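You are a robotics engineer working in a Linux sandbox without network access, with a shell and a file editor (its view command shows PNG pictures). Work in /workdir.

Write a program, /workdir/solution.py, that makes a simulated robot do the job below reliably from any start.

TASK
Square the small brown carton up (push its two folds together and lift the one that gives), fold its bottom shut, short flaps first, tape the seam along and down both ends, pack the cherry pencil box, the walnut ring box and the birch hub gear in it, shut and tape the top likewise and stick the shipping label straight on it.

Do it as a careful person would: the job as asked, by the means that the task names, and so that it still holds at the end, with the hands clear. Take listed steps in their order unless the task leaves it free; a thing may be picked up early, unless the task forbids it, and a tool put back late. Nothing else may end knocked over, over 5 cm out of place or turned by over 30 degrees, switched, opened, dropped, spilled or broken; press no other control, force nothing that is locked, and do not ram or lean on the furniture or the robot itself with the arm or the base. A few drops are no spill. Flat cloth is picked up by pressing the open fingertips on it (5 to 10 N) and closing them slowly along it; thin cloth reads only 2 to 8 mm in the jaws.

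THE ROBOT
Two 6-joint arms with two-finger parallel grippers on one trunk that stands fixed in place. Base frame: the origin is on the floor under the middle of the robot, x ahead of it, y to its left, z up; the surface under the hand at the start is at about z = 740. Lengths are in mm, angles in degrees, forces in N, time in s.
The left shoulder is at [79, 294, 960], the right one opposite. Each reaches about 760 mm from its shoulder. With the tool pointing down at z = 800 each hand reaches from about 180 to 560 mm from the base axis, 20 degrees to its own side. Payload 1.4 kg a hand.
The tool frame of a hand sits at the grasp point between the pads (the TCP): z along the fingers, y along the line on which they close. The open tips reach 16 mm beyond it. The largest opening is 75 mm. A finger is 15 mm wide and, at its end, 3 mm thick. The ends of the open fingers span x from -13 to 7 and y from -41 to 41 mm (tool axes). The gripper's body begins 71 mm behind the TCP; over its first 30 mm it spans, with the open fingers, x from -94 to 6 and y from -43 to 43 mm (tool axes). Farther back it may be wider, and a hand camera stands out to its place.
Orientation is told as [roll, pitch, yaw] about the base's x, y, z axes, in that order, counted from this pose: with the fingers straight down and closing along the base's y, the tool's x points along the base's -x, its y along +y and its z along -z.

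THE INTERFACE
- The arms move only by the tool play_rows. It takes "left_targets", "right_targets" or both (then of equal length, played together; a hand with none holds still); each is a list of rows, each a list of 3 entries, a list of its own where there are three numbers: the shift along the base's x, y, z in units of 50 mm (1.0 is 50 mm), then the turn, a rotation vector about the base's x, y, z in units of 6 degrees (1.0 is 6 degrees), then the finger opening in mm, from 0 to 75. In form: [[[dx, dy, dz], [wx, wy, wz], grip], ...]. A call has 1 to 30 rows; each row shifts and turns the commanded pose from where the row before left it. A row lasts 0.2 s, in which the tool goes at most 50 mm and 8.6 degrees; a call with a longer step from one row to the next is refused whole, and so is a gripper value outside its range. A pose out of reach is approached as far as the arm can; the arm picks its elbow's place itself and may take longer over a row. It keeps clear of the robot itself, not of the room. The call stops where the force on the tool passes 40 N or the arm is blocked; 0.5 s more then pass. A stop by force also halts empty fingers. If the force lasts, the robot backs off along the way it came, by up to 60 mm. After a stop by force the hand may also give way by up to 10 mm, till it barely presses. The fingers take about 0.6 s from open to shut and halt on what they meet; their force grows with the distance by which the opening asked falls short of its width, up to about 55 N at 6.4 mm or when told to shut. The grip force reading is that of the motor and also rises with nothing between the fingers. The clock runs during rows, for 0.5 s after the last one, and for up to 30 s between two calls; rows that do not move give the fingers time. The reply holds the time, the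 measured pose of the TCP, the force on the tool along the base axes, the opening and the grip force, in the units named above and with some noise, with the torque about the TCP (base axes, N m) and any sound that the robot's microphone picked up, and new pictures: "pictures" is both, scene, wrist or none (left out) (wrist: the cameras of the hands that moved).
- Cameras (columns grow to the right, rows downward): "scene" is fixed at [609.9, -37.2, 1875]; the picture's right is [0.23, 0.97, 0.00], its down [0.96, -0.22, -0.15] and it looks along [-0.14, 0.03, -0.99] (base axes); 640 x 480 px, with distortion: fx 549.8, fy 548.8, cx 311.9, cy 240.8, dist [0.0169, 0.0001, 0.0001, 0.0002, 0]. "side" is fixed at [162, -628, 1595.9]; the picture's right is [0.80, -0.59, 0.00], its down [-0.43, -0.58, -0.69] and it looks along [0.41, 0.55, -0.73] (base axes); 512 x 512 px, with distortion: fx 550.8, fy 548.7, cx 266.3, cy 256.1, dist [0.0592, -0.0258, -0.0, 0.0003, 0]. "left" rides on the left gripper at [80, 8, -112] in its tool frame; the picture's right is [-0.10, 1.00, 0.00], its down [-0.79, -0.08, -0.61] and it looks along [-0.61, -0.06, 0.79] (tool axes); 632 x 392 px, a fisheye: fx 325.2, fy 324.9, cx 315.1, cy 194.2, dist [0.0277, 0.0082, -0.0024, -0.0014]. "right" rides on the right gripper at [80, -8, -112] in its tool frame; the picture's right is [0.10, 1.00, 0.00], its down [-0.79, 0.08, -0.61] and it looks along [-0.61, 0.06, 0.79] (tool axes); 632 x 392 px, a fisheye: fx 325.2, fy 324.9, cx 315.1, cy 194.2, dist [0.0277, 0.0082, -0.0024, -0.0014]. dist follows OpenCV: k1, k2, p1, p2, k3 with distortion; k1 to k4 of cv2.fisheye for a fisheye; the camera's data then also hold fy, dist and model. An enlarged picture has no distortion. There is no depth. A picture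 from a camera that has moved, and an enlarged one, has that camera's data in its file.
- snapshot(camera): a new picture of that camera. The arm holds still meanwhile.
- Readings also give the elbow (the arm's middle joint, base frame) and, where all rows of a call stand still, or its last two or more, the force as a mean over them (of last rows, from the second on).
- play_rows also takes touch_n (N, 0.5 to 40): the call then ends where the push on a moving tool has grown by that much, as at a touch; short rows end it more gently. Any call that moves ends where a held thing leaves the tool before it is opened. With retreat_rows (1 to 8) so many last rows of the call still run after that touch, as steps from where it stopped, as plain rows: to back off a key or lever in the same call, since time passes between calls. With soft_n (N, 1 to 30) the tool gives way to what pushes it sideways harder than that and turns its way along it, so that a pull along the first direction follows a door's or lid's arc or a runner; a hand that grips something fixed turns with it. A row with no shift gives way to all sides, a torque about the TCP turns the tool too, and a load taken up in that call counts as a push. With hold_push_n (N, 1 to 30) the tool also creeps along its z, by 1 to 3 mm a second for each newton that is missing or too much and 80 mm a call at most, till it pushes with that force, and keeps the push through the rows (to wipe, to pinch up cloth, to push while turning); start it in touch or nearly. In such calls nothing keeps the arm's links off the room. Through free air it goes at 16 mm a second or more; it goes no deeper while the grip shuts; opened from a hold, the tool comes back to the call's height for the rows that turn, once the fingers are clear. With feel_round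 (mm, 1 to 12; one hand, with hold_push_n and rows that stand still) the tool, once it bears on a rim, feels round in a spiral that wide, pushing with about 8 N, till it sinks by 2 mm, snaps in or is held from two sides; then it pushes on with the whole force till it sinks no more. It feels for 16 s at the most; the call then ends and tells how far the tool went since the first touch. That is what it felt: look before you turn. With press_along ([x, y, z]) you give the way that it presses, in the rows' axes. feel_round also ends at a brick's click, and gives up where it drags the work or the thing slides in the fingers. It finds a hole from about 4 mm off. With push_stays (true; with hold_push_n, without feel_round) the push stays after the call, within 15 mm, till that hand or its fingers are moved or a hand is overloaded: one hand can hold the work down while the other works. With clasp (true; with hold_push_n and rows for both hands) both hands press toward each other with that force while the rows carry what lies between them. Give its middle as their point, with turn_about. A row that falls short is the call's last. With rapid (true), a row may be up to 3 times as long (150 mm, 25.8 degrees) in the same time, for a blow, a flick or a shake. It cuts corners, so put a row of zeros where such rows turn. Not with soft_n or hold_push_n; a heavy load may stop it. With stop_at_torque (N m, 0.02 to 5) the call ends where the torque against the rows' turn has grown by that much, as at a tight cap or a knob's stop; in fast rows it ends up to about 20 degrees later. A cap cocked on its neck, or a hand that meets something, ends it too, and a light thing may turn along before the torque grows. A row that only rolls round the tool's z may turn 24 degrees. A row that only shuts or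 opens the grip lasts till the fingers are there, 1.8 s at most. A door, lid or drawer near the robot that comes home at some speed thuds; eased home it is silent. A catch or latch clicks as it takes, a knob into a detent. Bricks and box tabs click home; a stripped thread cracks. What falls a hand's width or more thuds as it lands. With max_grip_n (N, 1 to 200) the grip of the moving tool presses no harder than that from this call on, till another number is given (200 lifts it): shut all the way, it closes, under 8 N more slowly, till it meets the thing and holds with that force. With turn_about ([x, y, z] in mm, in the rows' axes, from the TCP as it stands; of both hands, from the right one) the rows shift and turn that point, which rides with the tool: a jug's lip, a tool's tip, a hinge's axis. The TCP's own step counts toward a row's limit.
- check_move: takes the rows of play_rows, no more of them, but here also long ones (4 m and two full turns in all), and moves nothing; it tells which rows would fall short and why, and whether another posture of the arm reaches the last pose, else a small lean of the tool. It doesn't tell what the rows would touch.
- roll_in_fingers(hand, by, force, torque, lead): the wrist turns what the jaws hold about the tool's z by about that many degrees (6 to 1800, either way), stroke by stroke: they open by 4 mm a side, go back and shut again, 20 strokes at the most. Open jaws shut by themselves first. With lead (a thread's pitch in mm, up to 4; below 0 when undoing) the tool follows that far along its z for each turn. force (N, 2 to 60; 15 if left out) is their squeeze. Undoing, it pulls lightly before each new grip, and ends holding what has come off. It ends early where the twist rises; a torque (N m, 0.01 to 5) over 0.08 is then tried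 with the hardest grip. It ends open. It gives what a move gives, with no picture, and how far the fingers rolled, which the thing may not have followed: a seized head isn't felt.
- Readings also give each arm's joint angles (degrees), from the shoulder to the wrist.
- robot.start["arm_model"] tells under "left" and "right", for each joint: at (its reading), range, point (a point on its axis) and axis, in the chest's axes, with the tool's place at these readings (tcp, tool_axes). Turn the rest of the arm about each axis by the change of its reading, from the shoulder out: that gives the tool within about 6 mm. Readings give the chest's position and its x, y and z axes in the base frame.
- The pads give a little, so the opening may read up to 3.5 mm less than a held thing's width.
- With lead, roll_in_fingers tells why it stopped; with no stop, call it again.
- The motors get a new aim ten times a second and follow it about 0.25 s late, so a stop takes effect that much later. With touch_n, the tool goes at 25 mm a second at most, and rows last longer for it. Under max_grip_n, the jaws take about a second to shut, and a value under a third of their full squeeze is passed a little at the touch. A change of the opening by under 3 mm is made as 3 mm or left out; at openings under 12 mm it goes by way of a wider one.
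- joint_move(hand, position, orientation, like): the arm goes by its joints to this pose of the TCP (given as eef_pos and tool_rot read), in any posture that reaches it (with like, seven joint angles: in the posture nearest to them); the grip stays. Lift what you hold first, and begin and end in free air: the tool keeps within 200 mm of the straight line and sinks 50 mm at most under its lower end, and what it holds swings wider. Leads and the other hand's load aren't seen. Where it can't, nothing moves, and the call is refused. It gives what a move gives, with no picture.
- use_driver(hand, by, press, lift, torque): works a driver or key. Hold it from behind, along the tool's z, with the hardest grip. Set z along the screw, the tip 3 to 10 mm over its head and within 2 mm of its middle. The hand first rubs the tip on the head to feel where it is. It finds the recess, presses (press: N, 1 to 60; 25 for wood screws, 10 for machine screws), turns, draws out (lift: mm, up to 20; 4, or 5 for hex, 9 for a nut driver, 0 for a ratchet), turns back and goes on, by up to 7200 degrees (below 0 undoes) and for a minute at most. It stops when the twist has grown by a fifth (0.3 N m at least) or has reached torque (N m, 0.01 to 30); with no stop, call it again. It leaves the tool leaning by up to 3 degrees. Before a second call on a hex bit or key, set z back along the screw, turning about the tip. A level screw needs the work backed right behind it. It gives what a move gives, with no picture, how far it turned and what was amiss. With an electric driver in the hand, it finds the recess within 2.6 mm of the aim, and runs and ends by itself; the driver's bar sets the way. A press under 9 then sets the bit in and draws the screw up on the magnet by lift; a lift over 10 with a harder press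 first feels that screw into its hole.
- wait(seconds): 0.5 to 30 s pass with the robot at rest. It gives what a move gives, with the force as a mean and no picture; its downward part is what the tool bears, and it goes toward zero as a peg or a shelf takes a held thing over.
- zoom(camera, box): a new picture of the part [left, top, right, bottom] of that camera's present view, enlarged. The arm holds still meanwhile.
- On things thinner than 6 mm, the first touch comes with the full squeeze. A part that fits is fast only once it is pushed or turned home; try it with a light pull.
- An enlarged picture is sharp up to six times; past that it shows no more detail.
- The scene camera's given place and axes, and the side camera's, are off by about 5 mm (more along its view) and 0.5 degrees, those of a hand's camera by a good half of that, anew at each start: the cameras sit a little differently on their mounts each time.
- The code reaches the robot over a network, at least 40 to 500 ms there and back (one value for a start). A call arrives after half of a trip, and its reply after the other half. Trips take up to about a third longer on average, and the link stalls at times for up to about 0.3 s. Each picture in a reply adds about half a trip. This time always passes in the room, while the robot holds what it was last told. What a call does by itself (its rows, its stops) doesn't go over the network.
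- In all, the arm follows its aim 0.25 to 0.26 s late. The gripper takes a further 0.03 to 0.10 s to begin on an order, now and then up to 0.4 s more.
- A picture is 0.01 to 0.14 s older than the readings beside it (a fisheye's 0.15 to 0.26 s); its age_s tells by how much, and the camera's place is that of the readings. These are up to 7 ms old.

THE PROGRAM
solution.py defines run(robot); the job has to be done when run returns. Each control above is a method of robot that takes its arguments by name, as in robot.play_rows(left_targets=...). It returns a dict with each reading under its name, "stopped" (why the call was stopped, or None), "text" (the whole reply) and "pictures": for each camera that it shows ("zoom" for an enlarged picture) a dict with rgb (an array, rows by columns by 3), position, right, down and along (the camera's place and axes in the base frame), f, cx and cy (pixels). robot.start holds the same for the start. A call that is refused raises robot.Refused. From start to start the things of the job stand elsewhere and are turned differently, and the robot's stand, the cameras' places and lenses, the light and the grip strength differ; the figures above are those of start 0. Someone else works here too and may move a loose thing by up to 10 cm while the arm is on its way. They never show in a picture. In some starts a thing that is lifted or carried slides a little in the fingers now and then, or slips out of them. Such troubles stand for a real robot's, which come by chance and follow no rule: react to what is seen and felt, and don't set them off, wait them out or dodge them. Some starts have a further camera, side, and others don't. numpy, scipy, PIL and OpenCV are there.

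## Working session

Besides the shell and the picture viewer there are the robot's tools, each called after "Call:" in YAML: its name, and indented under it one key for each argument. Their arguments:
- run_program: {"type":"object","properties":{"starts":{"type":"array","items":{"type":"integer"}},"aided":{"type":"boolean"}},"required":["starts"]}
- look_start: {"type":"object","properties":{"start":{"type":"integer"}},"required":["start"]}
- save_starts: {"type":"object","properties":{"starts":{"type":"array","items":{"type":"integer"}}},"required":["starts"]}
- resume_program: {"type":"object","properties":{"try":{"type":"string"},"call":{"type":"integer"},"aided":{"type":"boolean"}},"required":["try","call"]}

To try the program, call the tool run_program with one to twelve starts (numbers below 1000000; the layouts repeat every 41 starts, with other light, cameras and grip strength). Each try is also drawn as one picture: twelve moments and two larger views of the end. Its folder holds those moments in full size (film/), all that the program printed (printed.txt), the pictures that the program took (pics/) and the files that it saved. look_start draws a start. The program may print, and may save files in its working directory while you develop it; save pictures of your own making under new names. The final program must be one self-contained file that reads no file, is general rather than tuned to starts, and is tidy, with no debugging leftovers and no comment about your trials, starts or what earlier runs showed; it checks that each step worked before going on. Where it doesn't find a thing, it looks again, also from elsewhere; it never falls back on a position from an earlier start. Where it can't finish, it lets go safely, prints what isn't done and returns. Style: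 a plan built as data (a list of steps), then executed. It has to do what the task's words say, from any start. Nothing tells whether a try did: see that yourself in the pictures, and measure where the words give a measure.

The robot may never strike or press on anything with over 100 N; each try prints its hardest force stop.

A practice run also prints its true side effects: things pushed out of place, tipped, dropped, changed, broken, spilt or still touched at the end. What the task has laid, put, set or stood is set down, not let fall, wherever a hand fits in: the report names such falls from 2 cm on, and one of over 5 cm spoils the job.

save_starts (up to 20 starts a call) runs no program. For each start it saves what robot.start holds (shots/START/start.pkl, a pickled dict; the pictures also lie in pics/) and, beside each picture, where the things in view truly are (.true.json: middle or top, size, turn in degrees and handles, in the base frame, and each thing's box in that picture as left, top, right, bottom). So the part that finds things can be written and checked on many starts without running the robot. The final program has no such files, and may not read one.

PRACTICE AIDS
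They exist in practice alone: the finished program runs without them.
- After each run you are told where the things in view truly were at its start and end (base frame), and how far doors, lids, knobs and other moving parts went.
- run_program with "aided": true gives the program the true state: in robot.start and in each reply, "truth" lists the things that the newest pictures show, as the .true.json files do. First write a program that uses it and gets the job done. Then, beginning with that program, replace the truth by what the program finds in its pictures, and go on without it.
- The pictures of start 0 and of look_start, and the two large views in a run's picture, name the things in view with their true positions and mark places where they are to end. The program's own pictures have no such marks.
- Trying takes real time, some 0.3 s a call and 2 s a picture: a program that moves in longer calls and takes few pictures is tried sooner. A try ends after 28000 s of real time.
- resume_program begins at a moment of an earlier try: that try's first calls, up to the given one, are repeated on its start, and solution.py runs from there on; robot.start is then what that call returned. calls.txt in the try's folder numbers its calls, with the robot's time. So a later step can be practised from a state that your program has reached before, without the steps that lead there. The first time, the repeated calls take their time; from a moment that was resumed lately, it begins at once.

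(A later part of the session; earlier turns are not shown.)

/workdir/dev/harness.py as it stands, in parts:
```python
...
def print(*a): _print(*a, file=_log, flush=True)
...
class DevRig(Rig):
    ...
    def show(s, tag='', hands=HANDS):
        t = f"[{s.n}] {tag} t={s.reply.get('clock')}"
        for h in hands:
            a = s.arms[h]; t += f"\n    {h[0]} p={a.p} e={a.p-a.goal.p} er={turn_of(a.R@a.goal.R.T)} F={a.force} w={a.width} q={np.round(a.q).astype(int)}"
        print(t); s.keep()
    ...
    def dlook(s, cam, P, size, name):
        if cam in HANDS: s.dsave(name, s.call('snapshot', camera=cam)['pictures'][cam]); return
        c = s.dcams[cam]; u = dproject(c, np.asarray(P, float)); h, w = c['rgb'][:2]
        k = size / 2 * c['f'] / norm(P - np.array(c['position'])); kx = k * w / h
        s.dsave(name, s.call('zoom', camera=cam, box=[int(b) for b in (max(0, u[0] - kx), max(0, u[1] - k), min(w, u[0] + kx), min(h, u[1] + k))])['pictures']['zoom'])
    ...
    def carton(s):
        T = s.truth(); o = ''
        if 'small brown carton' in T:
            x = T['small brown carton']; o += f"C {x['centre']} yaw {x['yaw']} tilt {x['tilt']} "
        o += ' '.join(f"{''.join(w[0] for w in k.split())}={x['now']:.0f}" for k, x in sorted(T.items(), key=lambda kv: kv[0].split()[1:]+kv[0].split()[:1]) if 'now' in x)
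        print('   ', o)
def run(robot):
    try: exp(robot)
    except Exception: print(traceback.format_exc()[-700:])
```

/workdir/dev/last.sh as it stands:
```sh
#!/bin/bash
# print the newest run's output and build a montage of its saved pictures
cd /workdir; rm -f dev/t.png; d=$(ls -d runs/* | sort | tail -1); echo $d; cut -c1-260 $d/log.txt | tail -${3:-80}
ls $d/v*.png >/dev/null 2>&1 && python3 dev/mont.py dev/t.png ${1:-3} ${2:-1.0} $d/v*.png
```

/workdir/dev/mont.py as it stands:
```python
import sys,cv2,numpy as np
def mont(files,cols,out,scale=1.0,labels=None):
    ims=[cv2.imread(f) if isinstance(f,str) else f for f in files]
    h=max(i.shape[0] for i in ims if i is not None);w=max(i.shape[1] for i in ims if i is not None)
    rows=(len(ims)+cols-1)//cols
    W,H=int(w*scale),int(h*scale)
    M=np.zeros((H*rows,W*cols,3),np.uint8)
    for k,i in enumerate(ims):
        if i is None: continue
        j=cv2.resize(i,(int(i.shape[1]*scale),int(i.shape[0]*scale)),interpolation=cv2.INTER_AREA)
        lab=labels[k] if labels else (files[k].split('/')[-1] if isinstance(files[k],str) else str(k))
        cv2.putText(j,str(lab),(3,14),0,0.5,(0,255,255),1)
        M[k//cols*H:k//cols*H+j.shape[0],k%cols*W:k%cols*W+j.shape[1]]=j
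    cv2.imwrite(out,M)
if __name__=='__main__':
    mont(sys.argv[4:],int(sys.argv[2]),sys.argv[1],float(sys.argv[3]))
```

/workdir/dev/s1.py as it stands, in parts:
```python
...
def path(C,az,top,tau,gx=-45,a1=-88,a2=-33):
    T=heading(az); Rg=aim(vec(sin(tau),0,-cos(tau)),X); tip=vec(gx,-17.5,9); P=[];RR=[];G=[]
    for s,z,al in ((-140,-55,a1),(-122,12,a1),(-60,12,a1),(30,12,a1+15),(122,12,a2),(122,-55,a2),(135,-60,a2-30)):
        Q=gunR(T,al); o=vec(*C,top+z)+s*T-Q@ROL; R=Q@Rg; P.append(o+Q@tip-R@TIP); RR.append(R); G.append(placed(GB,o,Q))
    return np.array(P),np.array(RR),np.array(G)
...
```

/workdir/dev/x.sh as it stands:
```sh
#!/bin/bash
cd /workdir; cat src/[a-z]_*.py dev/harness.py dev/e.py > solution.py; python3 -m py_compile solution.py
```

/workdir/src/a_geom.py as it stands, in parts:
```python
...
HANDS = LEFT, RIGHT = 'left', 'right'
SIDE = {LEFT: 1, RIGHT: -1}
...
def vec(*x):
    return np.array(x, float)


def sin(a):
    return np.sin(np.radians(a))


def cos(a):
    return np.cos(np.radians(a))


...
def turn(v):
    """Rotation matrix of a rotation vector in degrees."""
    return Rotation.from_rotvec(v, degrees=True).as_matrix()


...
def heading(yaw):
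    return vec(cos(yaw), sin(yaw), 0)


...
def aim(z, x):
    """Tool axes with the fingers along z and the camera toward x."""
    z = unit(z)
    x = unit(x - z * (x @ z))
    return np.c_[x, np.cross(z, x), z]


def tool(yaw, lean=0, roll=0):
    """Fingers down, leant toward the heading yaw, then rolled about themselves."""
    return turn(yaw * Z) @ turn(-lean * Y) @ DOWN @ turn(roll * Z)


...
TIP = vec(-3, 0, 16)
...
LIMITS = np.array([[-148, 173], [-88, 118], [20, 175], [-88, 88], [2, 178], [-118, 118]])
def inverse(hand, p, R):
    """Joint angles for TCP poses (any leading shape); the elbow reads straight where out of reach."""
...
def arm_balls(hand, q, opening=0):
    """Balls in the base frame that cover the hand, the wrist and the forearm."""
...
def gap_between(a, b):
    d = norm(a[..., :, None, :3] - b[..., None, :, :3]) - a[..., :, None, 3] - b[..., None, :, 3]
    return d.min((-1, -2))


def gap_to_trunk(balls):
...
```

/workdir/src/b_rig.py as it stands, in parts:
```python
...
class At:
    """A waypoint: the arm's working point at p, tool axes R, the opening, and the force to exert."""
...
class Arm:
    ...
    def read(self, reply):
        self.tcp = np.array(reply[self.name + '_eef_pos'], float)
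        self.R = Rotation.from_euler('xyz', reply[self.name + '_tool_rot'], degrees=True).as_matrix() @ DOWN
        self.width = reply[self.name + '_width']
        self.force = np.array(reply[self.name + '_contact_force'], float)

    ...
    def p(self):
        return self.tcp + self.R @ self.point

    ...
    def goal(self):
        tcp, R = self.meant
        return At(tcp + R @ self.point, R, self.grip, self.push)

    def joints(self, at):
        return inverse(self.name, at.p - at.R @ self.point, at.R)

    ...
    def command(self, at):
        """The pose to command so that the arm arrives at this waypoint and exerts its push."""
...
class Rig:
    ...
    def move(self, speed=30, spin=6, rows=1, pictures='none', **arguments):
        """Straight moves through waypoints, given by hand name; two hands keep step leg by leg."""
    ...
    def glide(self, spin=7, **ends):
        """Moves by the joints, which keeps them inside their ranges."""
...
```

```bash
cd /workdir/dev; cat > e.py <<'E'
def exp(robot):
    b = DevRig(robot,('023_start22',13)); L,R_=b.left,b.right; O=0*Z
    C,yaw,th=b.mem['C'],b.mem['yaw'],b.mem['th']; ug=62; gam=35; C2=vec(430,0,740); yaw2=-45
    def see(n,c): b.dlook('side',c,560,n); b.carton()
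    def pose(ph,be,t,dz=0,g=None,back=0,bt=None):
        U=heading(yaw+t*(yaw2-yaw)); V=np.cross(Z,U)
        P0=C+126.5*heading(yaw+90)+ug*heading(yaw); P1=C2-55*heading(yaw2+90)
        a=np.interp(ph,(0,60),(th,45)); Q=turn(-U*ph); H=P0+t*(P1-P0)+Q@(-177*V+(5+150*sin(a))*Z)
        d=turn(-U*(ph+be))@V; z=cos(gam)*d+sin(gam)*U; R=aim(z,-U)
        return At(H-52*(turn(-U*(ph+(be if bt is None else bt)))@V)+dz*Z-back*d,R,g)
    b.glide(left=At(pose(0,25,0,90,55,40,0).p,pose(0,25,0).R,55),right=At(vec(350,-350,950),tool(0,20),0))
    b.move(left=[pose(0,25,0,-12,55,42,0)]); b.show('pre',[LEFT])
    b.move(10,left=pose(0,25,0,0,55,0,0)); b.show('in',[LEFT]); b.dlook(LEFT,0,0,'in')
    b.move(rows=5,left=pose(0,25,0,-8,0)); b.show('shut',[LEFT]); see('shut',C+60*Z)
    b.move(20,left=[pose(20,15,0),pose(45,10,0,15)]); b.show('45',[LEFT]); see('45',C+100*Z)
    b.move(20,left=[pose(45,10,.5,20),pose(45,10,1,20)]); b.show('45',[LEFT]); see('45',C2+100*Z)
    b.move(12,left=[pose(47,10,1,-4),pose(55,5,1,-7),pose(63,3,1,-7),pose(70,2,1,-7)]); b.show('70',[LEFT]); see('70',C2+100*Z)
    b.move(12,left=[pose(80,2,1,-5),pose(90,2,1,0)]); b.show('90',[LEFT]); see('90',C2+100*Z)
E
./x.sh
```

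```text
(no output)
```

Call:
resume_program:
  try: "023_start22"
  call: 13
  aided: true

```text
start 22: the program ran to its end; ended at 32 s after 2 calls; force stops 0; side effects: none; picture: runs/024_start22/film.png
truly, at the start (base frame, mm): small brown carton middle [445.0, 52.0, 742.0], turned -90.0 degrees; cherry pencil box middle [417.0, 385.0, 757.0], turned -13.0 degrees; small brown carton inside top [400.0, 52.0, 818.0], turned -90.0 degrees; walnut ring box middle [461.0, 268.0, 760.0], turned 17.0 degrees; birch hub gear middle [591.0, 228.0, 754.0], turned -50.0 degrees; shipping label middle [590.0, -333.0, 815.0], turned -90.0 degrees; small brown carton back bottom flap middle [356.0, -98.0, 751.0], turned to 0.0 degrees (shut 90.0, open 0.0); small brown carton right bottom flap middle [360.0, -133.0, 744.0], turned to -0.0 degrees (shut 90.0, open 0.0); small brown carton front bottom flap middle [356.0, 52.0, 742.0], turned to 0.0 degrees (shut 90.0, open 0.0); small brown carton back wall middle [445.0, -98.0, 751.0], turned to 178.0 degrees (shut 90.0, open 0.0); small brown carton left bottom flap middle [360.0, 87.0, 748.0], turned to 0.0 degrees (shut 90.0, open 0.0); small brown carton right wall middle [445.0, -133.0, 744.0], turned to 2.0 degrees (shut 90.0, open 0.0); small brown carton left wall middle [445.0, 87.0, 748.0], turned to 2.0 degrees (shut 90.0, open 0.0); small brown carton back top flap middle [534.0, -98.0, 751.0], turned to 0.0 degrees (shut 90.0, open 0.0); small brown carton right top flap middle [530.0, -133.0, 744.0], turned to -0.0 degrees (shut 90.0, open 0.0); small brown carton front top flap middle [534.0, 52.0, 742.0], turned to 0.0 degrees (shut 90.0, open 0.0)
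truly, at the end (base frame, mm): small brown carton middle [443.0, 68.0, 742.0], turned -91.0 degrees; cherry pencil box middle [417.0, 385.0, 757.0], turned -13.0 degrees; small brown carton inside top [399.0, 69.0, 818.0], turned -91.0 degrees; walnut ring box middle [461.0, 268.0, 760.0], turned 17.0 degrees; birch hub gear middle [591.0, 228.0, 754.0], turned -50.0 degrees; shipping label middle [590.0, -333.0, 815.0], turned -90.0 degrees; small brown carton front bottom flap middle [355.0, 69.0, 742.0], turned to 0.0 degrees (shut 90.0, open 0.0); small brown carton left bottom flap middle [359.0, 112.0, 778.0], turned to 0.0 degrees (shut 90.0, open 0.0); small brown carton back bottom flap middle [353.0, -66.0, 810.0], turned to 0.1 degrees (shut 90.0, open 0.0); small brown carton right bottom flap middle [356.0, -109.0, 774.0], turned to -0.0 degrees (shut 90.0, open 0.0); small brown carton left wall middle [444.0, 111.0, 778.0], turned to 25.5 degrees (shut 90.0, open 0.0); small brown carton back wall middle [442.0, -67.0, 810.0], turned to 154.5 degrees (shut 90.0, open 0.0); small brown carton right wall middle [441.0, -111.0, 774.0], turned to 25.5 degrees (shut 90.0, open 0.0); small brown carton left top flap middle [529.0, 110.0, 778.0], turned to 0.0 degrees (shut 90.0, open 0.0); small brown carton front top flap middle [532.0, 67.0, 742.0], turned to 0.0 degrees (shut 90.0, open 0.0); small brown carton back top flap middle [531.0, -68.0, 810.0], turned to 0.0 degrees (shut 90.0, open 0.0)
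truly, parts that move: small brown carton back bottom flap turns from 90 (shut) to 0 (open) degrees: 0 at the start, 0 to 0.1 on the way, 0.1 at the end; small brown carton right bottom flap turns from 90 (shut) to 0 (open) degrees: -0 at the start, -0 to -0 on the way, -0 at the end; small brown carton front bottom flap turns from 90 (shut) to 0 (open) degrees: 0 at the start, 0 to 0 on the way, 0 at the end; small brown carton back wall turns from 90 (shut) to 0 (open) degrees: 178 at the start, 98.7 to 178 on the way, 154.5 at the end; small brown carton left bottom flap turns from 90 (shut) to 0 (open) degrees: 0 at the start, 0 to 0 on the way, 0 at the end; small brown carton right wall turns from 90 (shut) to 0 (open) degrees: 2 at the start, 2 to 81.3 on the way, 25.5 at the end; small brown carton left wall turns from 90 (shut) to 0 (open) degrees: 2 at the start, 2 to 81.3 on the way, 25.5 at the end; small brown carton back top flap turns from 90 (shut) to 0 (open) degrees: 0 at the start, 0 to 0 on the way, 0 at the end
```

```bash
cd /workdir; dev/last.sh 3 0.8
```

```text
runs/024_start22
   [15] >> ["left hand out of reach, approached as far as the arm can: row 4 (row 4: the arm would meet the robot's body; short by 10.0 mm and 1.0 degrees)"] None
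Traceback (most recent call last):
  File "solution.py", line 380, in run
    try: exp(robot)
         ~~~^^^^^^^
  File "solution.py", line 393, in exp
    b.move(left=[pose(0,25,0,-12,55,42,0)]); b.show('pre',[LEFT])
    ~~~~~~^^^^^^^^^^^^^^^^^^^^^^^^^^^^^^^^^
  File "solution.py", line 273, in move
    return self.play(paths, pictures, **arguments)
           ~~~~~~~~~^^^^^^^^^^^^^^^^^^^^^^^^^^^^^^
  File "solution.py", line 298, in play
    raise Fault(f"the move was cut short: {reply['stopped'] or 'out of reach'}")
<run_path>.Fault: the move was cut short: out of reach
```

View /workdir/dev/t.png

```text
The path /workdir/dev/t.png does not exist. Please provide a valid path.
```

```bash
cd /workdir/dev; cat > s3.py <<'E'
import sys; sys.path.insert(0,'/workdir/src')
from a_geom import *
np.set_printoptions(precision=0,suppress=True,linewidth=200)
C=vec(443,68,740); yaw=-91; th=26; ug=62
for gam in (35,25,15):
 for back,dz in ((42,-12),(42,-2),(24,-8)):
  for b0 in (25,35):
    U=heading(yaw); V=np.cross(Z,U); H=C+ug*U-50.5*V+(5+150*sin(th))*Z; d=turn(-U*b0)@V; R=aim(cos(gam)*d+sin(gam)*U,-U); p=H-52*V+dz*Z-back*d
    q=inverse(LEFT,p-R@TIP,R); B=arm_balls(LEFT,q,55); g=np.array([gap_to_trunk(B[i:i+1]) for i in range(len(B))]); print(gam,back,dz,b0,q,g.min().round(),B[g.argmin()],g.argmin(),len(B))
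E
python3 s3.py
```

```text
35 42 -12 25 [ 68.  37. 160. -84. 118. -64.] -6.0 [174.   7. 845.  17.] 14 36
35 42 -12 35 [ 64.  22. 158. -60. 110. -57.] 15.0 [185.   7. 873.  17.] 14 36
35 42 -2 25 [ 68.  33. 160. -80. 118. -64.] -5.0 [174.   7. 855.  17.] 14 36
35 42 -2 35 [ 64.  19. 158. -57. 110. -57.] 22.0 [185.   7. 883.  17.] 14 36
35 24 -8 25 [ 65.  39. 158. -84. 114. -65.] -5.0 [160.  84. 887.  42.] 25 36
35 24 -8 35 [ 61.  25. 157. -62. 107. -59.] 23.0 [200.   6. 867.  17.] 14 36
25 42 -12 25 [ 73.  33. 153. -66. 130. -58.] -4.0 [176. -15. 844.  17.] 14 36
25 42 -12 35 [ 69.  21. 151. -44. 122. -51.] 15.0 [187. -15. 871.  17.] 14 36
25 42 -2 25 [ 73.  30. 154. -63. 130. -58.] -3.0 [176. -15. 854.  17.] 14 36
25 42 -2 35 [ 69.  18. 151. -41. 122. -51.] 22.0 [187. -15. 881.  17.] 14 36
25 24 -8 25 [ 70.  35. 152. -68. 128. -60.] -1.0 [150.  53. 891.  42.] 25 36
25 24 -8 35 [ 66.  24. 150. -47. 120. -53.] 24.0 [201. -16. 865.  17.] 14 36
15 42 -12 25 [ 76.  32. 145. -46. 141. -50.] -3.0 [174.   6. 876.  31.] 23 36
15 42 -12 35 [ 72.  23. 141. -26. 131. -44.] 16.0 [191. -37. 868.  17.] 14 36
15 42 -2 25 [ 76.  29. 145. -44. 141. -50.] 2.0 [182. -36. 851.  17.] 14 36
15 42 -2 35 [ 72.  20. 141. -24. 131. -44.] 23.0 [191. -37. 878.  17.] 14 36
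15 24 -8 25 [ 73.  34. 144. -50. 138. -53.] 0.0 [167.  13. 883.  33.] 24 36
15 24 -8 35 [ 69.  25. 141. -30. 130. -46.] 28.0 [206. -37. 861.  17.] 14 36
```

```bash
cd /workdir/dev; sed -i 's/pose(0,25,0,90,55,40,0).p,pose(0,25,0).R/pose(0,38,0,70,55,25,0).p,pose(0,38,0).R/; s/pose(0,25,0,-12,55,42,0)/pose(0,38,0,-14,55,25,0)/; s/pose(0,25,0,0,55,0,0)/pose(0,38,0,-4,55,-8,0)/; s/pose(0,25,0,-8,0)/pose(0,38,0,-14,0,-2)/; s/pose(20,15,0)/pose(20,22,0)/; s/gam=35/gam=30/' e.py; ./x.sh
```

```text
(no output)
```

Call:
resume_program:
  try: "023_start22"
  call: 13
  aided: true

```text
start 22: the program ran to its end; ended at 47 s after 14 calls; force stops 0; side effects: order carton left bottom is still touched; order carton back bottom is still touched; picture: runs/025_start22/film.png
truly, at the start (base frame, mm): small brown carton middle [445.0, 52.0, 742.0], turned -90.0 degrees; cherry pencil box middle [417.0, 385.0, 757.0], turned -13.0 degrees; small brown carton inside top [400.0, 52.0, 818.0], turned -90.0 degrees; walnut ring box middle [461.0, 268.0, 760.0], turned 17.0 degrees; birch hub gear middle [591.0, 228.0, 754.0], turned -50.0 degrees; shipping label middle [590.0, -333.0, 815.0], turned -90.0 degrees; small brown carton back bottom flap middle [356.0, -98.0, 751.0], turned to 0.0 degrees (shut 90.0, open 0.0); small brown carton right bottom flap middle [360.0, -133.0, 744.0], turned to -0.0 degrees (shut 90.0, open 0.0); small brown carton front bottom flap middle [356.0, 52.0, 742.0], turned to 0.0 degrees (shut 90.0, open 0.0); small brown carton back wall middle [445.0, -98.0, 751.0], turned to 178.0 degrees (shut 90.0, open 0.0); small brown carton left bottom flap middle [360.0, 87.0, 748.0], turned to 0.0 degrees (shut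 90.0, open 0.0); small brown carton right wall middle [445.0, -133.0, 744.0], turned to 2.0 degrees (shut 90.0, open 0.0); small brown carton left wall middle [445.0, 87.0, 748.0], turned to 2.0 degrees (shut 90.0, open 0.0); small brown carton back top flap middle [534.0, -98.0, 751.0], turned to 0.0 degrees (shut 90.0, open 0.0); small brown carton right top flap middle [530.0, -133.0, 744.0], turned to -0.0 degrees (shut 90.0, open 0.0); small brown carton front top flap middle [534.0, 52.0, 742.0], turned to 0.0 degrees (shut 90.0, open 0.0)
truly, at the end (base frame, mm): small brown carton middle [390.0, 40.0, 882.0], turned -44.0 degrees; cherry pencil box middle [417.0, 385.0, 757.0], turned -13.0 degrees; small brown carton inside top [447.0, 95.0, 922.0], turned -44.0 degrees; walnut ring box middle [461.0, 268.0, 760.0], turned 17.0 degrees; birch hub gear middle [591.0, 228.0, 754.0], turned -50.0 degrees; shipping label middle [590.0, -333.0, 815.0], turned -90.0 degrees; small brown carton front bottom flap middle [396.0, 40.0, 971.0], turned to -1.3 degrees (shut 90.0, open 0.0); small brown carton left bottom flap middle [391.0, 96.0, 967.0], turned to -2.2 degrees (shut 90.0, open 0.0); small brown carton back bottom flap middle [540.0, -9.0, 960.0], turned to -0.0 degrees (shut 90.0, open 0.0); small brown carton left wall middle [383.0, 93.0, 882.0], turned to 23.9 degrees (shut 90.0, open 0.0); small brown carton back wall middle [532.0, -10.0, 871.0], turned to 156.1 degrees (shut 90.0, open 0.0); small brown carton right bottom flap middle [546.0, -63.0, 956.0], turned to -0.0 degrees (shut 90.0, open 0.0); small brown carton right wall middle [539.0, -64.0, 872.0], turned to 23.9 degrees (shut 90.0, open 0.0); small brown carton front top flap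 middle [383.0, 39.0, 794.0], turned to 1.4 degrees (shut 90.0, open 0.0); small brown carton left top flap middle [376.0, 93.0, 798.0], turned to -1.3 degrees (shut 90.0, open 0.0); small brown carton back top flap middle [526.0, -11.0, 783.0], turned to -1.2 degrees (shut 90.0, open 0.0)
truly, parts that move: small brown carton back bottom flap turns from 90 (shut) to 0 (open) degrees: 0 at the start, -10.6 to 0.2 on the way, -0 at the end; small brown carton right bottom flap turns from 90 (shut) to 0 (open) degrees: -0 at the start, -0 to -0 on the way, -0 at the end; small brown carton front bottom flap turns from 90 (shut) to 0 (open) degrees: 0 at the start, -1.4 to 0 on the way, -1.3 at the end; small brown carton back wall turns from 90 (shut) to 0 (open) degrees: 178 at the start, 151.8 to 178 on the way, 156.1 at the end; small brown carton left bottom flap turns from 90 (shut) to 0 (open) degrees: 0 at the start, -9.9 to 0 on the way, -2.2 at the end; small brown carton right wall turns from 90 (shut) to 0 (open) degrees: 2 at the start, 2 to 28.2 on the way, 23.9 at the end; small brown carton left wall turns from 90 (shut) to 0 (open) degrees: 2 at the start, 2 to 28.2 on the way, 23.9 at the end; small brown carton back top flap turns from 90 (shut) to 0 (open) degrees: 0 at the start, -1.5 to 0 on the way, -1.2 at the end
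```

```bash
cd /workdir; dev/last.sh 3 0.8
```

```text
runs/025_start22
[15] pre t=30.7
    l p=[316.   14.3 802.5] e=[ -3.7   6.2 -10.6] er=[ 2.4  1.  -0.1] F=[ 0.4 -0.7  2. ] w=54.9 q=[ 63  22 152 -50 111 -54]
[16] in t=32.0
    l p=[347.    6.9 801.4] e=[ 1.2 -0.8 -1.3] er=[-0.  -0.2  0. ] F=[-1.9  1.7  2.7] w=54.9 q=[ 58  27 149 -53 107 -57]
[18] shut t=34.1
    l p=[363.3  -3.3 851.4] e=[ 11.3 -10.9  22.9] er=[-2.8 -4.2 -0.2] F=[ 0.  -0.7 -1.7] w=5.6 q=[ 57  20 148 -45 107 -58]
    bbf=-11 fbf=-1 lbf=-10 rbf=-0 btf=-2 ftf=3 ltf=-2 rtf=2 bw=178 lw=2 rw=2
[20] 45 t=37.6
    l p=[488.2   2.7 994.1] e=[ 2.6 -2.5 -0.9] er=[-0.  -0.6  0.5] F=[-3.6  1.9 -2.1] w=2.8 q=[ 36  17  91  28  83 -62]
    C [469.0, 64.0, 859.0] yaw -91.0 tilt 60 bbf=-1 fbf=-1 lbf=-3 rbf=-0 btf=-1 ftf=1 ltf=-1 bw=153 lw=27 rw=27
[22] 45 t=40.8
    l p=[ 332.5 -104.9  994.8] e=[-0.1 -7.5 -5.1] er=[-0.8  0.8 -1.9] F=[-1.8  6.5 -4.1] w=2.8 q=[ 70  40  52  69 131   8]
    C [299.0, -49.0, 871.0] yaw -46.0 tilt 55 bbf=-1 fbf=-1 lbf=-3 rbf=-0 btf=-1 ftf=1 ltf=-1 bw=152 lw=28 rw=28
[24] 70 t=44.2
    l p=[410.3 -18.4 985.2] e=[-0.4  0.9 -1.6] er=[0.3 0.1 0.4] F=[ 2.4 -4.7  1.1] w=2.8 q=[ 49  25  74  51 108  -5]
    C [347.0, 9.0, 871.0] yaw -45.0 tilt 74 bbf=-0 fbf=-1 lbf=-3 rbf=-0 btf=-1 ftf=1 ltf=-1 bw=155 lw=25 rw=25
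[26] 90 t=46.9
    l p=[476.1  43.6 974.4] e=[5.1 2.7 5.4] er=[-0.  -1.7  0.9] F=[-5.8  2.9 -1.1] w=2.8 q=[ 30  29  71  52  81 -12]
    C [390.0, 40.0, 883.0] yaw -44.0 tilt 94 bbf=0 fbf=-1 lbf=-2 rbf=-0 btf=-1 ftf=1 ltf=-1 bw=156 lw=24 rw=24
```

View /workdir/dev/t.png

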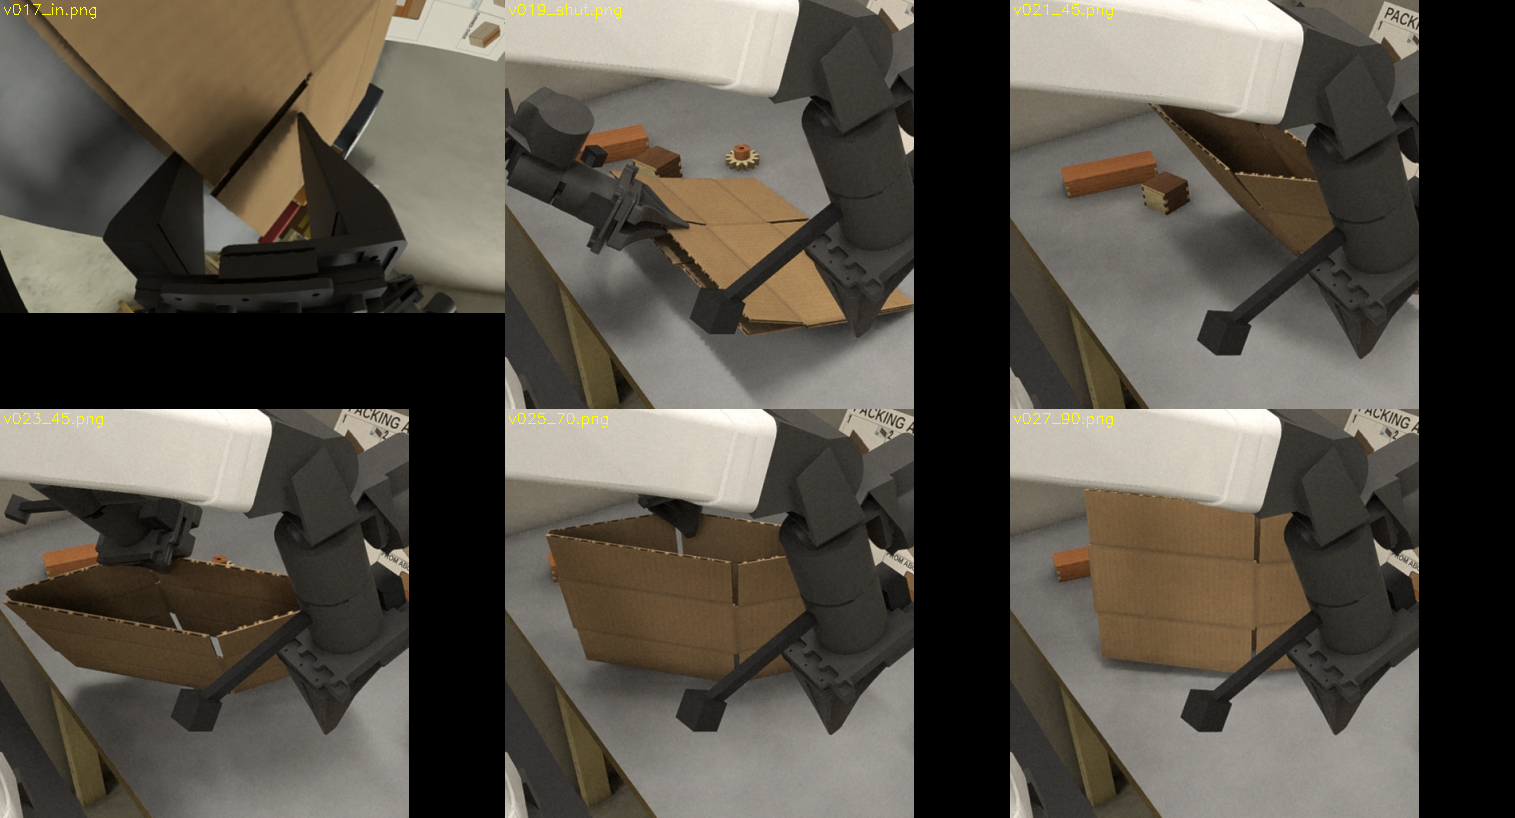

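```bash
cd /workdir/dev
cat > dry.py <<'E'
import sys,os,pickle,builtins
os.makedirs('/tmp/dry',exist_ok=True); os.chdir('/tmp/dry')
G={'__name__':'dry'}; exec(compile(open('/workdir/solution.py').read(),'solution.py','exec'),G); globals().update({k:v for k,v in G.items() if k not in('print','__name__')})
G['print']=lambda *a: None; G['DRY']=True
class Fake:
    start=pickle.load(open(f'/workdir/shots/{sys.argv[1] if len(sys.argv)>1 else 22}/start.pkl','rb')); Refused=RuntimeError
def play(s,paths,pictures='none',**kw):
    o=f"line {[f.lineno for f in traceback.extract_stack() if f.name=='exp'][-1]-L0}: "; B={}
    for h in HANDS:
        a=s.arms[h]; path=paths.get(h,[a.goal]); q=np.array([a.joints(at) for at in path]); B[h]=arm_balls(h,q,path[-1].grip)
        if h in paths:
            m=np.minimum(q-LIMITS[:,0],LIMITS[:,1]-q).min(0); o+=f"{h[0]} n={len(q)} lee={m.min():.0f}(J{m.argmin()+1}) trunk={gap_to_trunk(B[h]).min():.0f} table={(B[h][...,2]-B[h][...,3]).min()-740:.0f} dq={np.abs(np.diff(np.vstack([a.q,q]),axis=0)).max():.0f} | "
            for at in path: a.sent=a.command(at)
            a.tcp,a.R=a.meant; a.width=a.grip
    print(o+f"arms={gap_between(B[LEFT],B[RIGHT]).min():.0f}"); return {'stopped':None,'text':''}
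D=G['DevRig']; D.play=play; D.dlook=lambda *a:None; D.carton=lambda *a:None; D.keep=lambda s:None
L0=G['exp'].__code__.co_firstlineno-1
G['exp'](Fake())
E
cat > e.py <<'E'
def exp(robot):
    b = DevRig(robot,('023_start22',13)); L,R_=b.left,b.right; O=0*Z
    C,yaw,th=b.mem['C'],b.mem['yaw'],b.mem['th']; ug=95; gam=30; C2=vec(410,0,740); yaw2=-75
    def see(n,c): b.dlook('scene',c,520,n); b.carton()
    def pose(ph,t,dz=0,g=None,back=0,be=0):
        U=heading(yaw+t*(yaw2-yaw)); V=np.cross(Z,U); a=5+150*sin(th); Q=turn(-U*ph)
        H0=C+ug*heading(yaw)-50.5*heading(yaw+90)+a*Z; H1=C2+(ug-75*cos(th))*heading(yaw2)+a/2*heading(yaw2+90)
        H=H0+t*(H1-H0); H[2]=740+(Q@(-177*V+a*Z))[2]
        d=turn(-U*(ph+be))@V; R=aim(cos(gam)*d+sin(gam)*U,-U)
        return At(H-52*(Q@V)+dz*Z-back*d,R,g)
    b.glide(left=pose(0,0,70,55,25,38),right=At(vec(300,-400,950),tool(-20,20),0))
    b.move(left=[pose(0,0,-8,55,25,38)]); b.show('pre',[LEFT])
    b.move(10,left=pose(0,0,-4,55,-8,38)); b.show('in',[LEFT]); b.dlook(LEFT,0,0,'in')
    b.move(rows=5,left=pose(0,0,15,0,-4,38)); b.show('shut',[LEFT]); see('shut',C+60*Z)
    b.move(20,left=[pose(38,0.1,25),pose(60,.6,25),pose(90,1,25)]); b.show('90',[LEFT]); see('90',C2+100*Z)
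    b.move(8,left=pose(90,1,-3)); b.show('down',[LEFT]); see('down',C2+100*Z)
    b.move(rows=3,left=At(grip=30)); b.move(left=At(L.goal.p-70*L.goal.R[:,2])); b.glide(left=At(vec(350,280,950),tool(0,20),40)); see('free',C2+100*Z)
    b.dlook('side',C2+100*Z,520,'s')
E
./x.sh; python3 dry.py
```

```text
line 11: l n=14 lee=34(J3) trunk=81 table=92 dq=6 | r n=14 lee=9(J4) trunk=60 table=207 dq=6 | arms=293
line 12: l n=3 lee=30(J3) trunk=29 table=53 dq=7 | arms=299
line 13: l n=4 lee=30(J3) trunk=33 table=37 dq=1 | arms=317
line 14: l n=5 lee=32(J3) trunk=37 table=63 dq=1 | arms=315
line 15: l n=17 lee=17(J4) trunk=64 table=100 dq=12 | arms=281
line 16: l n=4 lee=20(J4) trunk=154 table=225 dq=3 | arms=323
line 17: l n=3 lee=26(J4) trunk=154 table=225 dq=0 | arms=321
line 17: l n=3 lee=12(J4) trunk=152 table=245 dq=5 | arms=332
line 17: l n=10 lee=14(J4) trunk=88 table=210 dq=7 | arms=372
```

Call:
resume_program:
  try: "023_start22"
  call: 13
  aided: true

```text
start 22: the program ran to its end; ended at 48 s after 15 calls; force stops 0; side effects: none; picture: runs/026_start22/film.png
truly, at the start (base frame, mm): small brown carton middle [445.0, 52.0, 742.0], turned -90.0 degrees; cherry pencil box middle [417.0, 385.0, 757.0], turned -13.0 degrees; small brown carton inside top [400.0, 52.0, 818.0], turned -90.0 degrees; walnut ring box middle [461.0, 268.0, 760.0], turned 17.0 degrees; birch hub gear middle [591.0, 228.0, 754.0], turned -50.0 degrees; shipping label middle [590.0, -333.0, 815.0], turned -90.0 degrees; small brown carton back bottom flap middle [356.0, -98.0, 751.0], turned to 0.0 degrees (shut 90.0, open 0.0); small brown carton right bottom flap middle [360.0, -133.0, 744.0], turned to -0.0 degrees (shut 90.0, open 0.0); small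 brown carton front bottom flap middle [356.0, 52.0, 742.0], turned to 0.0 degrees (shut 90.0, open 0.0); small brown carton back wall middle [445.0, -98.0, 751.0], turned to 178.0 degrees (shut 90.0, open 0.0); small brown carton left bottom flap middle [360.0, 87.0, 748.0], turned to 0.0 degrees (shut 90.0, open 0.0); small brown carton right wall middle [445.0, -133.0, 744.0], turned to 2.0 degrees (shut 90.0, open 0.0); small brown carton left wall middle [445.0, 87.0, 748.0], turned to 2.0 degrees (shut 90.0, open 0.0); small brown carton back top flap middle [534.0, -98.0, 751.0], turned to 0.0 degrees (shut 90.0, open 0.0); small brown carton right top flap middle [530.0, -133.0, 744.0], turned to -0.0 degrees (shut 90.0, open 0.0); small brown carton front top flap middle [534.0, 52.0, 742.0], turned to 0.0 degrees (shut 90.0, open 0.0)
truly, at the end (base frame, mm): small brown carton middle [359.0, 54.0, 866.0], turned -75.0 degrees; cherry pencil box middle [417.0, 385.0, 757.0], turned -13.0 degrees; small brown carton inside top [433.0, 75.0, 911.0], turned -75.0 degrees; walnut ring box middle [461.0, 268.0, 760.0], turned 17.0 degrees; birch hub gear middle [591.0, 228.0, 754.0], turned -50.0 degrees; shipping label middle [590.0, -333.0, 815.0], turned -90.0 degrees; small brown carton left bottom flap middle [385.0, 108.0, 951.0], turned to 0.0 degrees (shut 90.0, open 0.0); small brown carton left wall middle [385.0, 108.0, 866.0], turned to 27.8 degrees (shut 90.0, open 0.0); small brown carton front bottom flap middle [359.0, 54.0, 955.0], turned to 0.2 degrees (shut 90.0, open 0.0); small brown carton left top flap middle [385.0, 108.0, 782.0], turned to -1.3 degrees (shut 90.0, open 0.0); red tape gun middle [439.0, -449.0, 769.0], turned 10.0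 degrees; small brown carton front top flap middle [360.0, 55.0, 778.0], turned to 0.7 degrees (shut 90.0, open 0.0); small brown carton right bottom flap middle [440.0, -107.0, 951.0], turned to 0.0 degrees (shut 90.0, open 0.0); small brown carton right wall middle [440.0, -107.0, 866.0], turned to 27.8 degrees (shut 90.0, open 0.0); small brown carton back bottom flap middle [470.0, -53.0, 955.0], turned to -7.8 degrees (shut 90.0, open 0.0); small brown carton back wall middle [465.0, -54.0, 866.0], turned to 152.2 degrees (shut 90.0, open 0.0)
truly, parts that move: small brown carton back bottom flap turns from 90 (shut) to 0 (open) degrees: 0 at the start, -24.3 to 0.9 on the way, -7.8 at the end; small brown carton right bottom flap turns from 90 (shut) to 0 (open) degrees: -0 at the start, -0 to -0 on the way, 0 at the end; small brown carton front bottom flap turns from 90 (shut) to 0 (open) degrees: 0 at the start, 0 to 0.2 on the way, 0.2 at the end; small brown carton back wall turns from 90 (shut) to 0 (open) degrees: 178 at the start, 147.3 to 178 on the way, 152.2 at the end; small brown carton left bottom flap turns from 90 (shut) to 0 (open) degrees: 0 at the start, 0 to 0 on the way, 0 at the end; small brown carton right wall turns from 90 (shut) to 0 (open) degrees: 2 at the start, 2 to 32.7 on the way, 27.8 at the end; small brown carton left wall turns from 90 (shut) to 0 (open) degrees: 2 at the start, 2 to 32.7 on the way, 27.8 at the end; small brown carton back top flap turns from 90 (shut) to 0 (open) degrees: 0 at the start, -1.4 to 0 on the way, -0.8 at the end
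```

```bash
cd /workdir; dev/last.sh 3 0.6
```

```text
runs/026_start22
[15] pre t=30.9
    l p=[315.8 -19.7 810. ] e=[-3.3  5.2 -9.1] er=[ 2.3  0.6 -0.2] F=[ 0.2 -0.7  2. ] w=54.9 q=[ 66  24 145 -43 114 -52]
[16] in t=32.5
    l p=[345.8 -26.5 802.2] e=[ 0.6 -1.2 -0.6] er=[-0.1  0.   0.2] F=[-2.5  1.4  3.4] w=54.9 q=[ 61  30 143 -48 110 -55]
[18] shut t=34.6
    l p=[348.4 -30.9 836.2] e=[ 6.4 -5.7 12. ] er=[-1.9 -2.2  0.4] F=[ 2.5 -2.9 -2.3] w=2.8 q=[ 62  24 143 -42 111 -55]
    C [445.0, 73.0, 770.0] yaw -93.0 tilt 14 bbf=-24 fbf=0 lbf=0 rbf=0 btf=-1 ftf=2 rtf=1 bw=178 lw=2 rw=2
[20] 90 t=39.3
    l p=[462.5 -18.6 988.7] e=[10.6 -1.  -5.3] er=[ 0.5 -1.7  0.3] F=[-5.1  3.1 -4.7] w=2.5 q=[ 35  40  45  71  71 -36]
    C [357.0, 45.0, 885.0] yaw -75.0 tilt 84 bbf=-10 fbf=0 lbf=0 rbf=0 btf=-1 ftf=1 ltf=-1 bw=147 lw=33 rw=33
[22] down t=41.2
    l p=[450.5 -16.6 966. ] e=[-1.4  1.  -0. ] er=[0.3 1.  0.2] F=[ 5.1 -3.2  3.2] w=2.5 q=[ 35  38  56  62  71 -36]
    C [355.0, 51.0, 868.0] yaw -75.0 tilt 89 bbf=-7 fbf=0 lbf=0 rbf=0 btf=-1 ftf=1 ltf=-1 bw=152 lw=28 rw=28
    C [359.0, 54.0, 866.0] yaw -75.0 tilt 90 bbf=-8 fbf=0 lbf=0 rbf=0 ftf=1 ltf=-1 bw=152 lw=28 rw=28
```

View /workdir/dev/t.png

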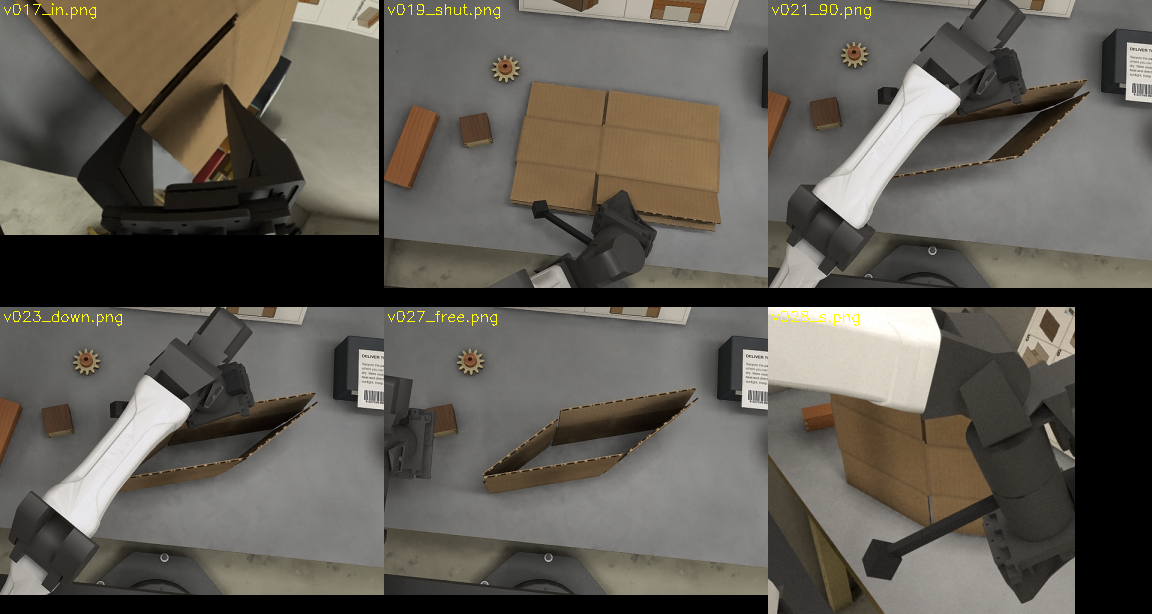

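```bash
cd /workdir/dev; cat > e.py <<'E'
def exp(robot):
    b = DevRig(robot,('026_start22',28)); L,R_=b.left,b.right; O=0*Z
    M0=vec(410,-1,866); M1=vec(400,0,866)
    def see(n,c=M1): b.dlook('scene',c,520,n); b.carton()
    def pose(th,g,extra=0,dz=0,t=1):
        D=heading(-63.7+t*(-80+63.7)); M=M0+t*(M1-M0); d=np.sqrt(220**2+150**2+66000*cos(th))/2+(3*cos(th/2)/sin(th/2)*0+2)-(g/2-3)/np.tan(np.radians(th/2))+extra
        return {h:At(M-SIDE[h]*D*d+dz*Z,aim(SIDE[h]*D*cos(25)-sin(25)*Z,-Z),g) for h in HANDS}
    def seq(*ps): return {h:[p[h] for p in ps] for h in HANDS}
    b.glide(**pose(28,16,70,60,0))
    b.move(**{h:At(a.p,a.R,40) for h,a in pose(28,16,45,0,0).items()}); b.move(10,**{h:At(a.p,a.R,40) for h,a in pose(28,16,5,0,0).items()}); b.show('at'); see('at')
    b.move(rows=3,**pose(28,16,5,0,0))
    b.move(8,**seq(pose(45,16,t=.2),pose(60,20,t=.4),pose(90,30))); b.show('90'); see('90')
    b.move(8,**seq(pose(110,40),pose(130,40))); b.show('130'); see('130')
    b.move(10,**pose(55,40)); b.show('rel'); see('rel')
    b.move(10,**pose(148,40)); b.show('148'); see('148')
    b.move(10,**pose(65,40)); b.show('rel'); see('rel')
E
./x.sh; python3 dry.py
```

```text
line 9: l n=19 lee=26(J3) trunk=65 table=144 dq=7 | r n=19 lee=-53(J4) trunk=83 table=219 dq=7 | arms=426
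line 10: l n=6 lee=15(J3) trunk=40 table=84 dq=6 | r n=6 lee=-53(J4) trunk=171 table=129 dq=10 | arms=396
line 10: l n=7 lee=15(J3) trunk=40 table=84 dq=3 | r n=7 lee=-44(J4) trunk=181 table=96 dq=20 | arms=328
line 11: l n=3 lee=16(J3) trunk=45 table=84 dq=0 | r n=3 lee=-41(J4) trunk=187 table=96 dq=2 | arms=328
line 12: l n=10 lee=18(J3) trunk=54 table=84 dq=3 | r n=10 lee=-27(J4) trunk=153 table=84 dq=23 | arms=245
line 13: l n=6 lee=28(J5) trunk=117 table=84 dq=2 | r n=6 lee=19(J6) trunk=151 table=84 dq=3 | arms=156
line 14: l n=6 lee=27(J5) trunk=117 table=84 dq=3 | r n=6 lee=12(J6) trunk=151 table=84 dq=3 | arms=174
line 15: l n=8 lee=27(J5) trunk=117 table=84 dq=3 | r n=8 lee=16(J6) trunk=150 table=84 dq=4 | arms=115
line 16: l n=8 lee=27(J5) trunk=117 table=84 dq=3 | r n=8 lee=13(J6) trunk=150 table=84 dq=3 | arms=134
```

```bash
cd /workdir/dev; python3 - <<'E'
s=open('e.py').read()
s=s.replace("(-80+63.7)","(-88+63.7)").replace("aim(SIDE[h]*D*cos(25)-sin(25)*Z,-Z)","aim(SIDE[h]*(D if h==LEFT else heading(-90))*cos(28)-sin(28)*Z,-Z)").replace("pose(45,16,t=.2),pose(60,20,t=.4)","pose(40,18,t=.4),pose(55,20,t=.8)").replace("b.move(rows=3,**pose(28,16,5,0,0))","b.move(rows=3,**pose(28,22,5,0,0))").replace("pose(28,16,70,60,0)","pose(28,16,55,60,0)").replace("M1=vec(400,0,866)","M1=vec(410,0,866)")
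open('e.py','w').write(s)
E
./x.sh; python3 dry.py
```

```text
line 9: l n=11 lee=27(J3) trunk=66 table=152 dq=7 | r n=11 lee=9(J4) trunk=84 table=152 dq=9 | arms=427
line 10: l n=3 lee=17(J3) trunk=45 table=92 dq=9 | r n=3 lee=14(J4) trunk=160 table=92 dq=5 | arms=402
line 10: l n=4 lee=17(J3) trunk=46 table=92 dq=4 | r n=4 lee=23(J6) trunk=156 table=92 dq=3 | arms=322
line 11: l n=3 lee=18(J3) trunk=53 table=92 dq=1 | r n=3 lee=26(J5) trunk=154 table=92 dq=1 | arms=302
line 12: l n=13 lee=22(J3) trunk=68 table=92 dq=6 | r n=13 lee=26(J5) trunk=145 table=92 dq=2 | arms=244
line 13: l n=6 lee=27(J5) trunk=142 table=92 dq=3 | r n=6 lee=27(J5) trunk=144 table=92 dq=3 | arms=155
line 14: l n=6 lee=27(J5) trunk=142 table=92 dq=3 | r n=6 lee=26(J5) trunk=144 table=92 dq=3 | arms=173
line 15: l n=8 lee=27(J5) trunk=142 table=92 dq=3 | r n=8 lee=26(J5) trunk=144 table=92 dq=3 | arms=114
line 16: l n=8 lee=27(J5) trunk=142 table=92 dq=3 | r n=8 lee=26(J5) trunk=144 table=92 dq=3 | arms=133
```

Call:
resume_program:
  try: "026_start22"
  call: 28
  aided: true

```text
start 22: the program ran to its end; ended at 60 s after 6 calls; force stops 0; side effects: order carton is still touched; order carton right is still touched; order carton back is still touched; picture: runs/027_start22/film.png
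truly, at the start (base frame, mm): small brown carton middle [445.0, 52.0, 742.0], turned -90.0 degrees; cherry pencil box middle [417.0, 385.0, 757.0], turned -13.0 degrees; small brown carton inside top [400.0, 52.0, 818.0], turned -90.0 degrees; walnut ring box middle [461.0, 268.0, 760.0], turned 17.0 degrees; birch hub gear middle [591.0, 228.0, 754.0], turned -50.0 degrees; shipping label middle [590.0, -333.0, 815.0], turned -90.0 degrees; small brown carton back bottom flap middle [356.0, -98.0, 751.0], turned to 0.0 degrees (shut 90.0, open 0.0); small brown carton right bottom flap middle [360.0, -133.0, 744.0], turned to -0.0 degrees (shut 90.0, open 0.0); small brown carton front bottom flap middle [356.0, 52.0, 742.0], turned to 0.0 degrees (shut 90.0, open 0.0); small brown carton back wall middle [445.0, -98.0, 751.0], turned to 178.0 degrees (shut 90.0, open 0.0); small brown carton left bottom flap middle [360.0, 87.0, 748.0], turned to 0.0 degrees (shut 90.0, open 0.0); small brown carton right wall middle [445.0, -133.0, 744.0], turned to 2.0 degrees (shut 90.0, open 0.0); small brown carton left wall middle [445.0, 87.0, 748.0], turned to 2.0 degrees (shut 90.0, open 0.0); small brown carton back top flap middle [534.0, -98.0, 751.0], turned to 0.0 degrees (shut 90.0, open 0.0); small brown carton right top flap middle [530.0, -133.0, 744.0], turned to -0.0 degrees (shut 90.0, open 0.0); small brown carton front top flap middle [534.0, 52.0, 742.0], turned to 0.0 degrees (shut 90.0, open 0.0)
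truly, at the end (base frame, mm): small brown carton middle [374.0, 64.0, 870.0], turned -78.0 degrees; cherry pencil box middle [417.0, 385.0, 757.0], turned -13.0 degrees; small brown carton inside top [452.0, 81.0, 908.0], turned -78.0 degrees; walnut ring box middle [461.0, 268.0, 760.0], turned 17.0 degrees; birch hub gear middle [591.0, 228.0, 754.0], turned -50.0 degrees; shipping label middle [590.0, -333.0, 815.0], turned -90.0 degrees; small brown carton left wall middle [389.0, 106.0, 868.0], turned to 15.8 degrees (shut 90.0, open 0.0); small brown carton right wall middle [432.0, -111.0, 868.0], turned to 15.8 degrees (shut 90.0, open 0.0); small brown carton left top flap middle [383.0, 105.0, 783.0], turned to -1.3 degrees (shut 90.0, open 0.0); small brown carton back wall middle [448.0, -68.0, 866.0], turned to 164.2 degrees (shut 90.0, open 0.0); small brown carton right bottom flap middle [439.0, -109.0, 953.0], turned to 0.0 degrees (shut 90.0, open 0.0); small brown carton left bottom flap middle [397.0, 108.0, 953.0], turned to 0.0 degrees (shut 90.0, open 0.0); small brown carton right top flap middle [425.0, -112.0, 784.0], turned to 0.6 degrees (shut 90.0, open 0.0); small brown carton front top flap middle [367.0, 62.0, 781.0], turned to 0.7 degrees (shut 90.0, open 0.0); small brown carton front bottom flap middle [381.0, 66.0, 959.0], turned to 0.2 degrees (shut 90.0, open 0.0); small brown carton back bottom flap middle [460.0, -65.0, 954.0], turned to -7.9 degrees (shut 90.0, open 0.0)
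truly, parts that move: small brown carton back bottom flap turns from 90 (shut) to 0 (open) degrees: 0 at the start, -24.3 to 0.9 on the way, -7.9 at the end; small brown carton right bottom flap turns from 90 (shut) to 0 (open) degrees: -0 at the start, -0 to -0 on the way, 0 at the end; small brown carton front bottom flap turns from 90 (shut) to 0 (open) degrees: 0 at the start, 0 to 0.2 on the way, 0.2 at the end; small brown carton back wall turns from 90 (shut) to 0 (open) degrees: 178 at the start, 147.3 to 178 on the way, 164.2 at the end; small brown carton left bottom flap turns from 90 (shut) to 0 (open) degrees: 0 at the start, 0 to 0 on the way, 0 at the end; small brown carton right wall turns from 90 (shut) to 0 (open) degrees: 2 at the start, 2 to 32.7 on the way, 15.8 at the end; small brown carton left wall turns from 90 (shut) to 0 (open) degrees: 2 at the start, 2 to 32.7 on the way, 15.8 at the end; small brown carton back top flap turns from 90 (shut) to 0 (open) degrees: 0 at the start, -1.4 to 0 on the way, -0.8 at the end
```

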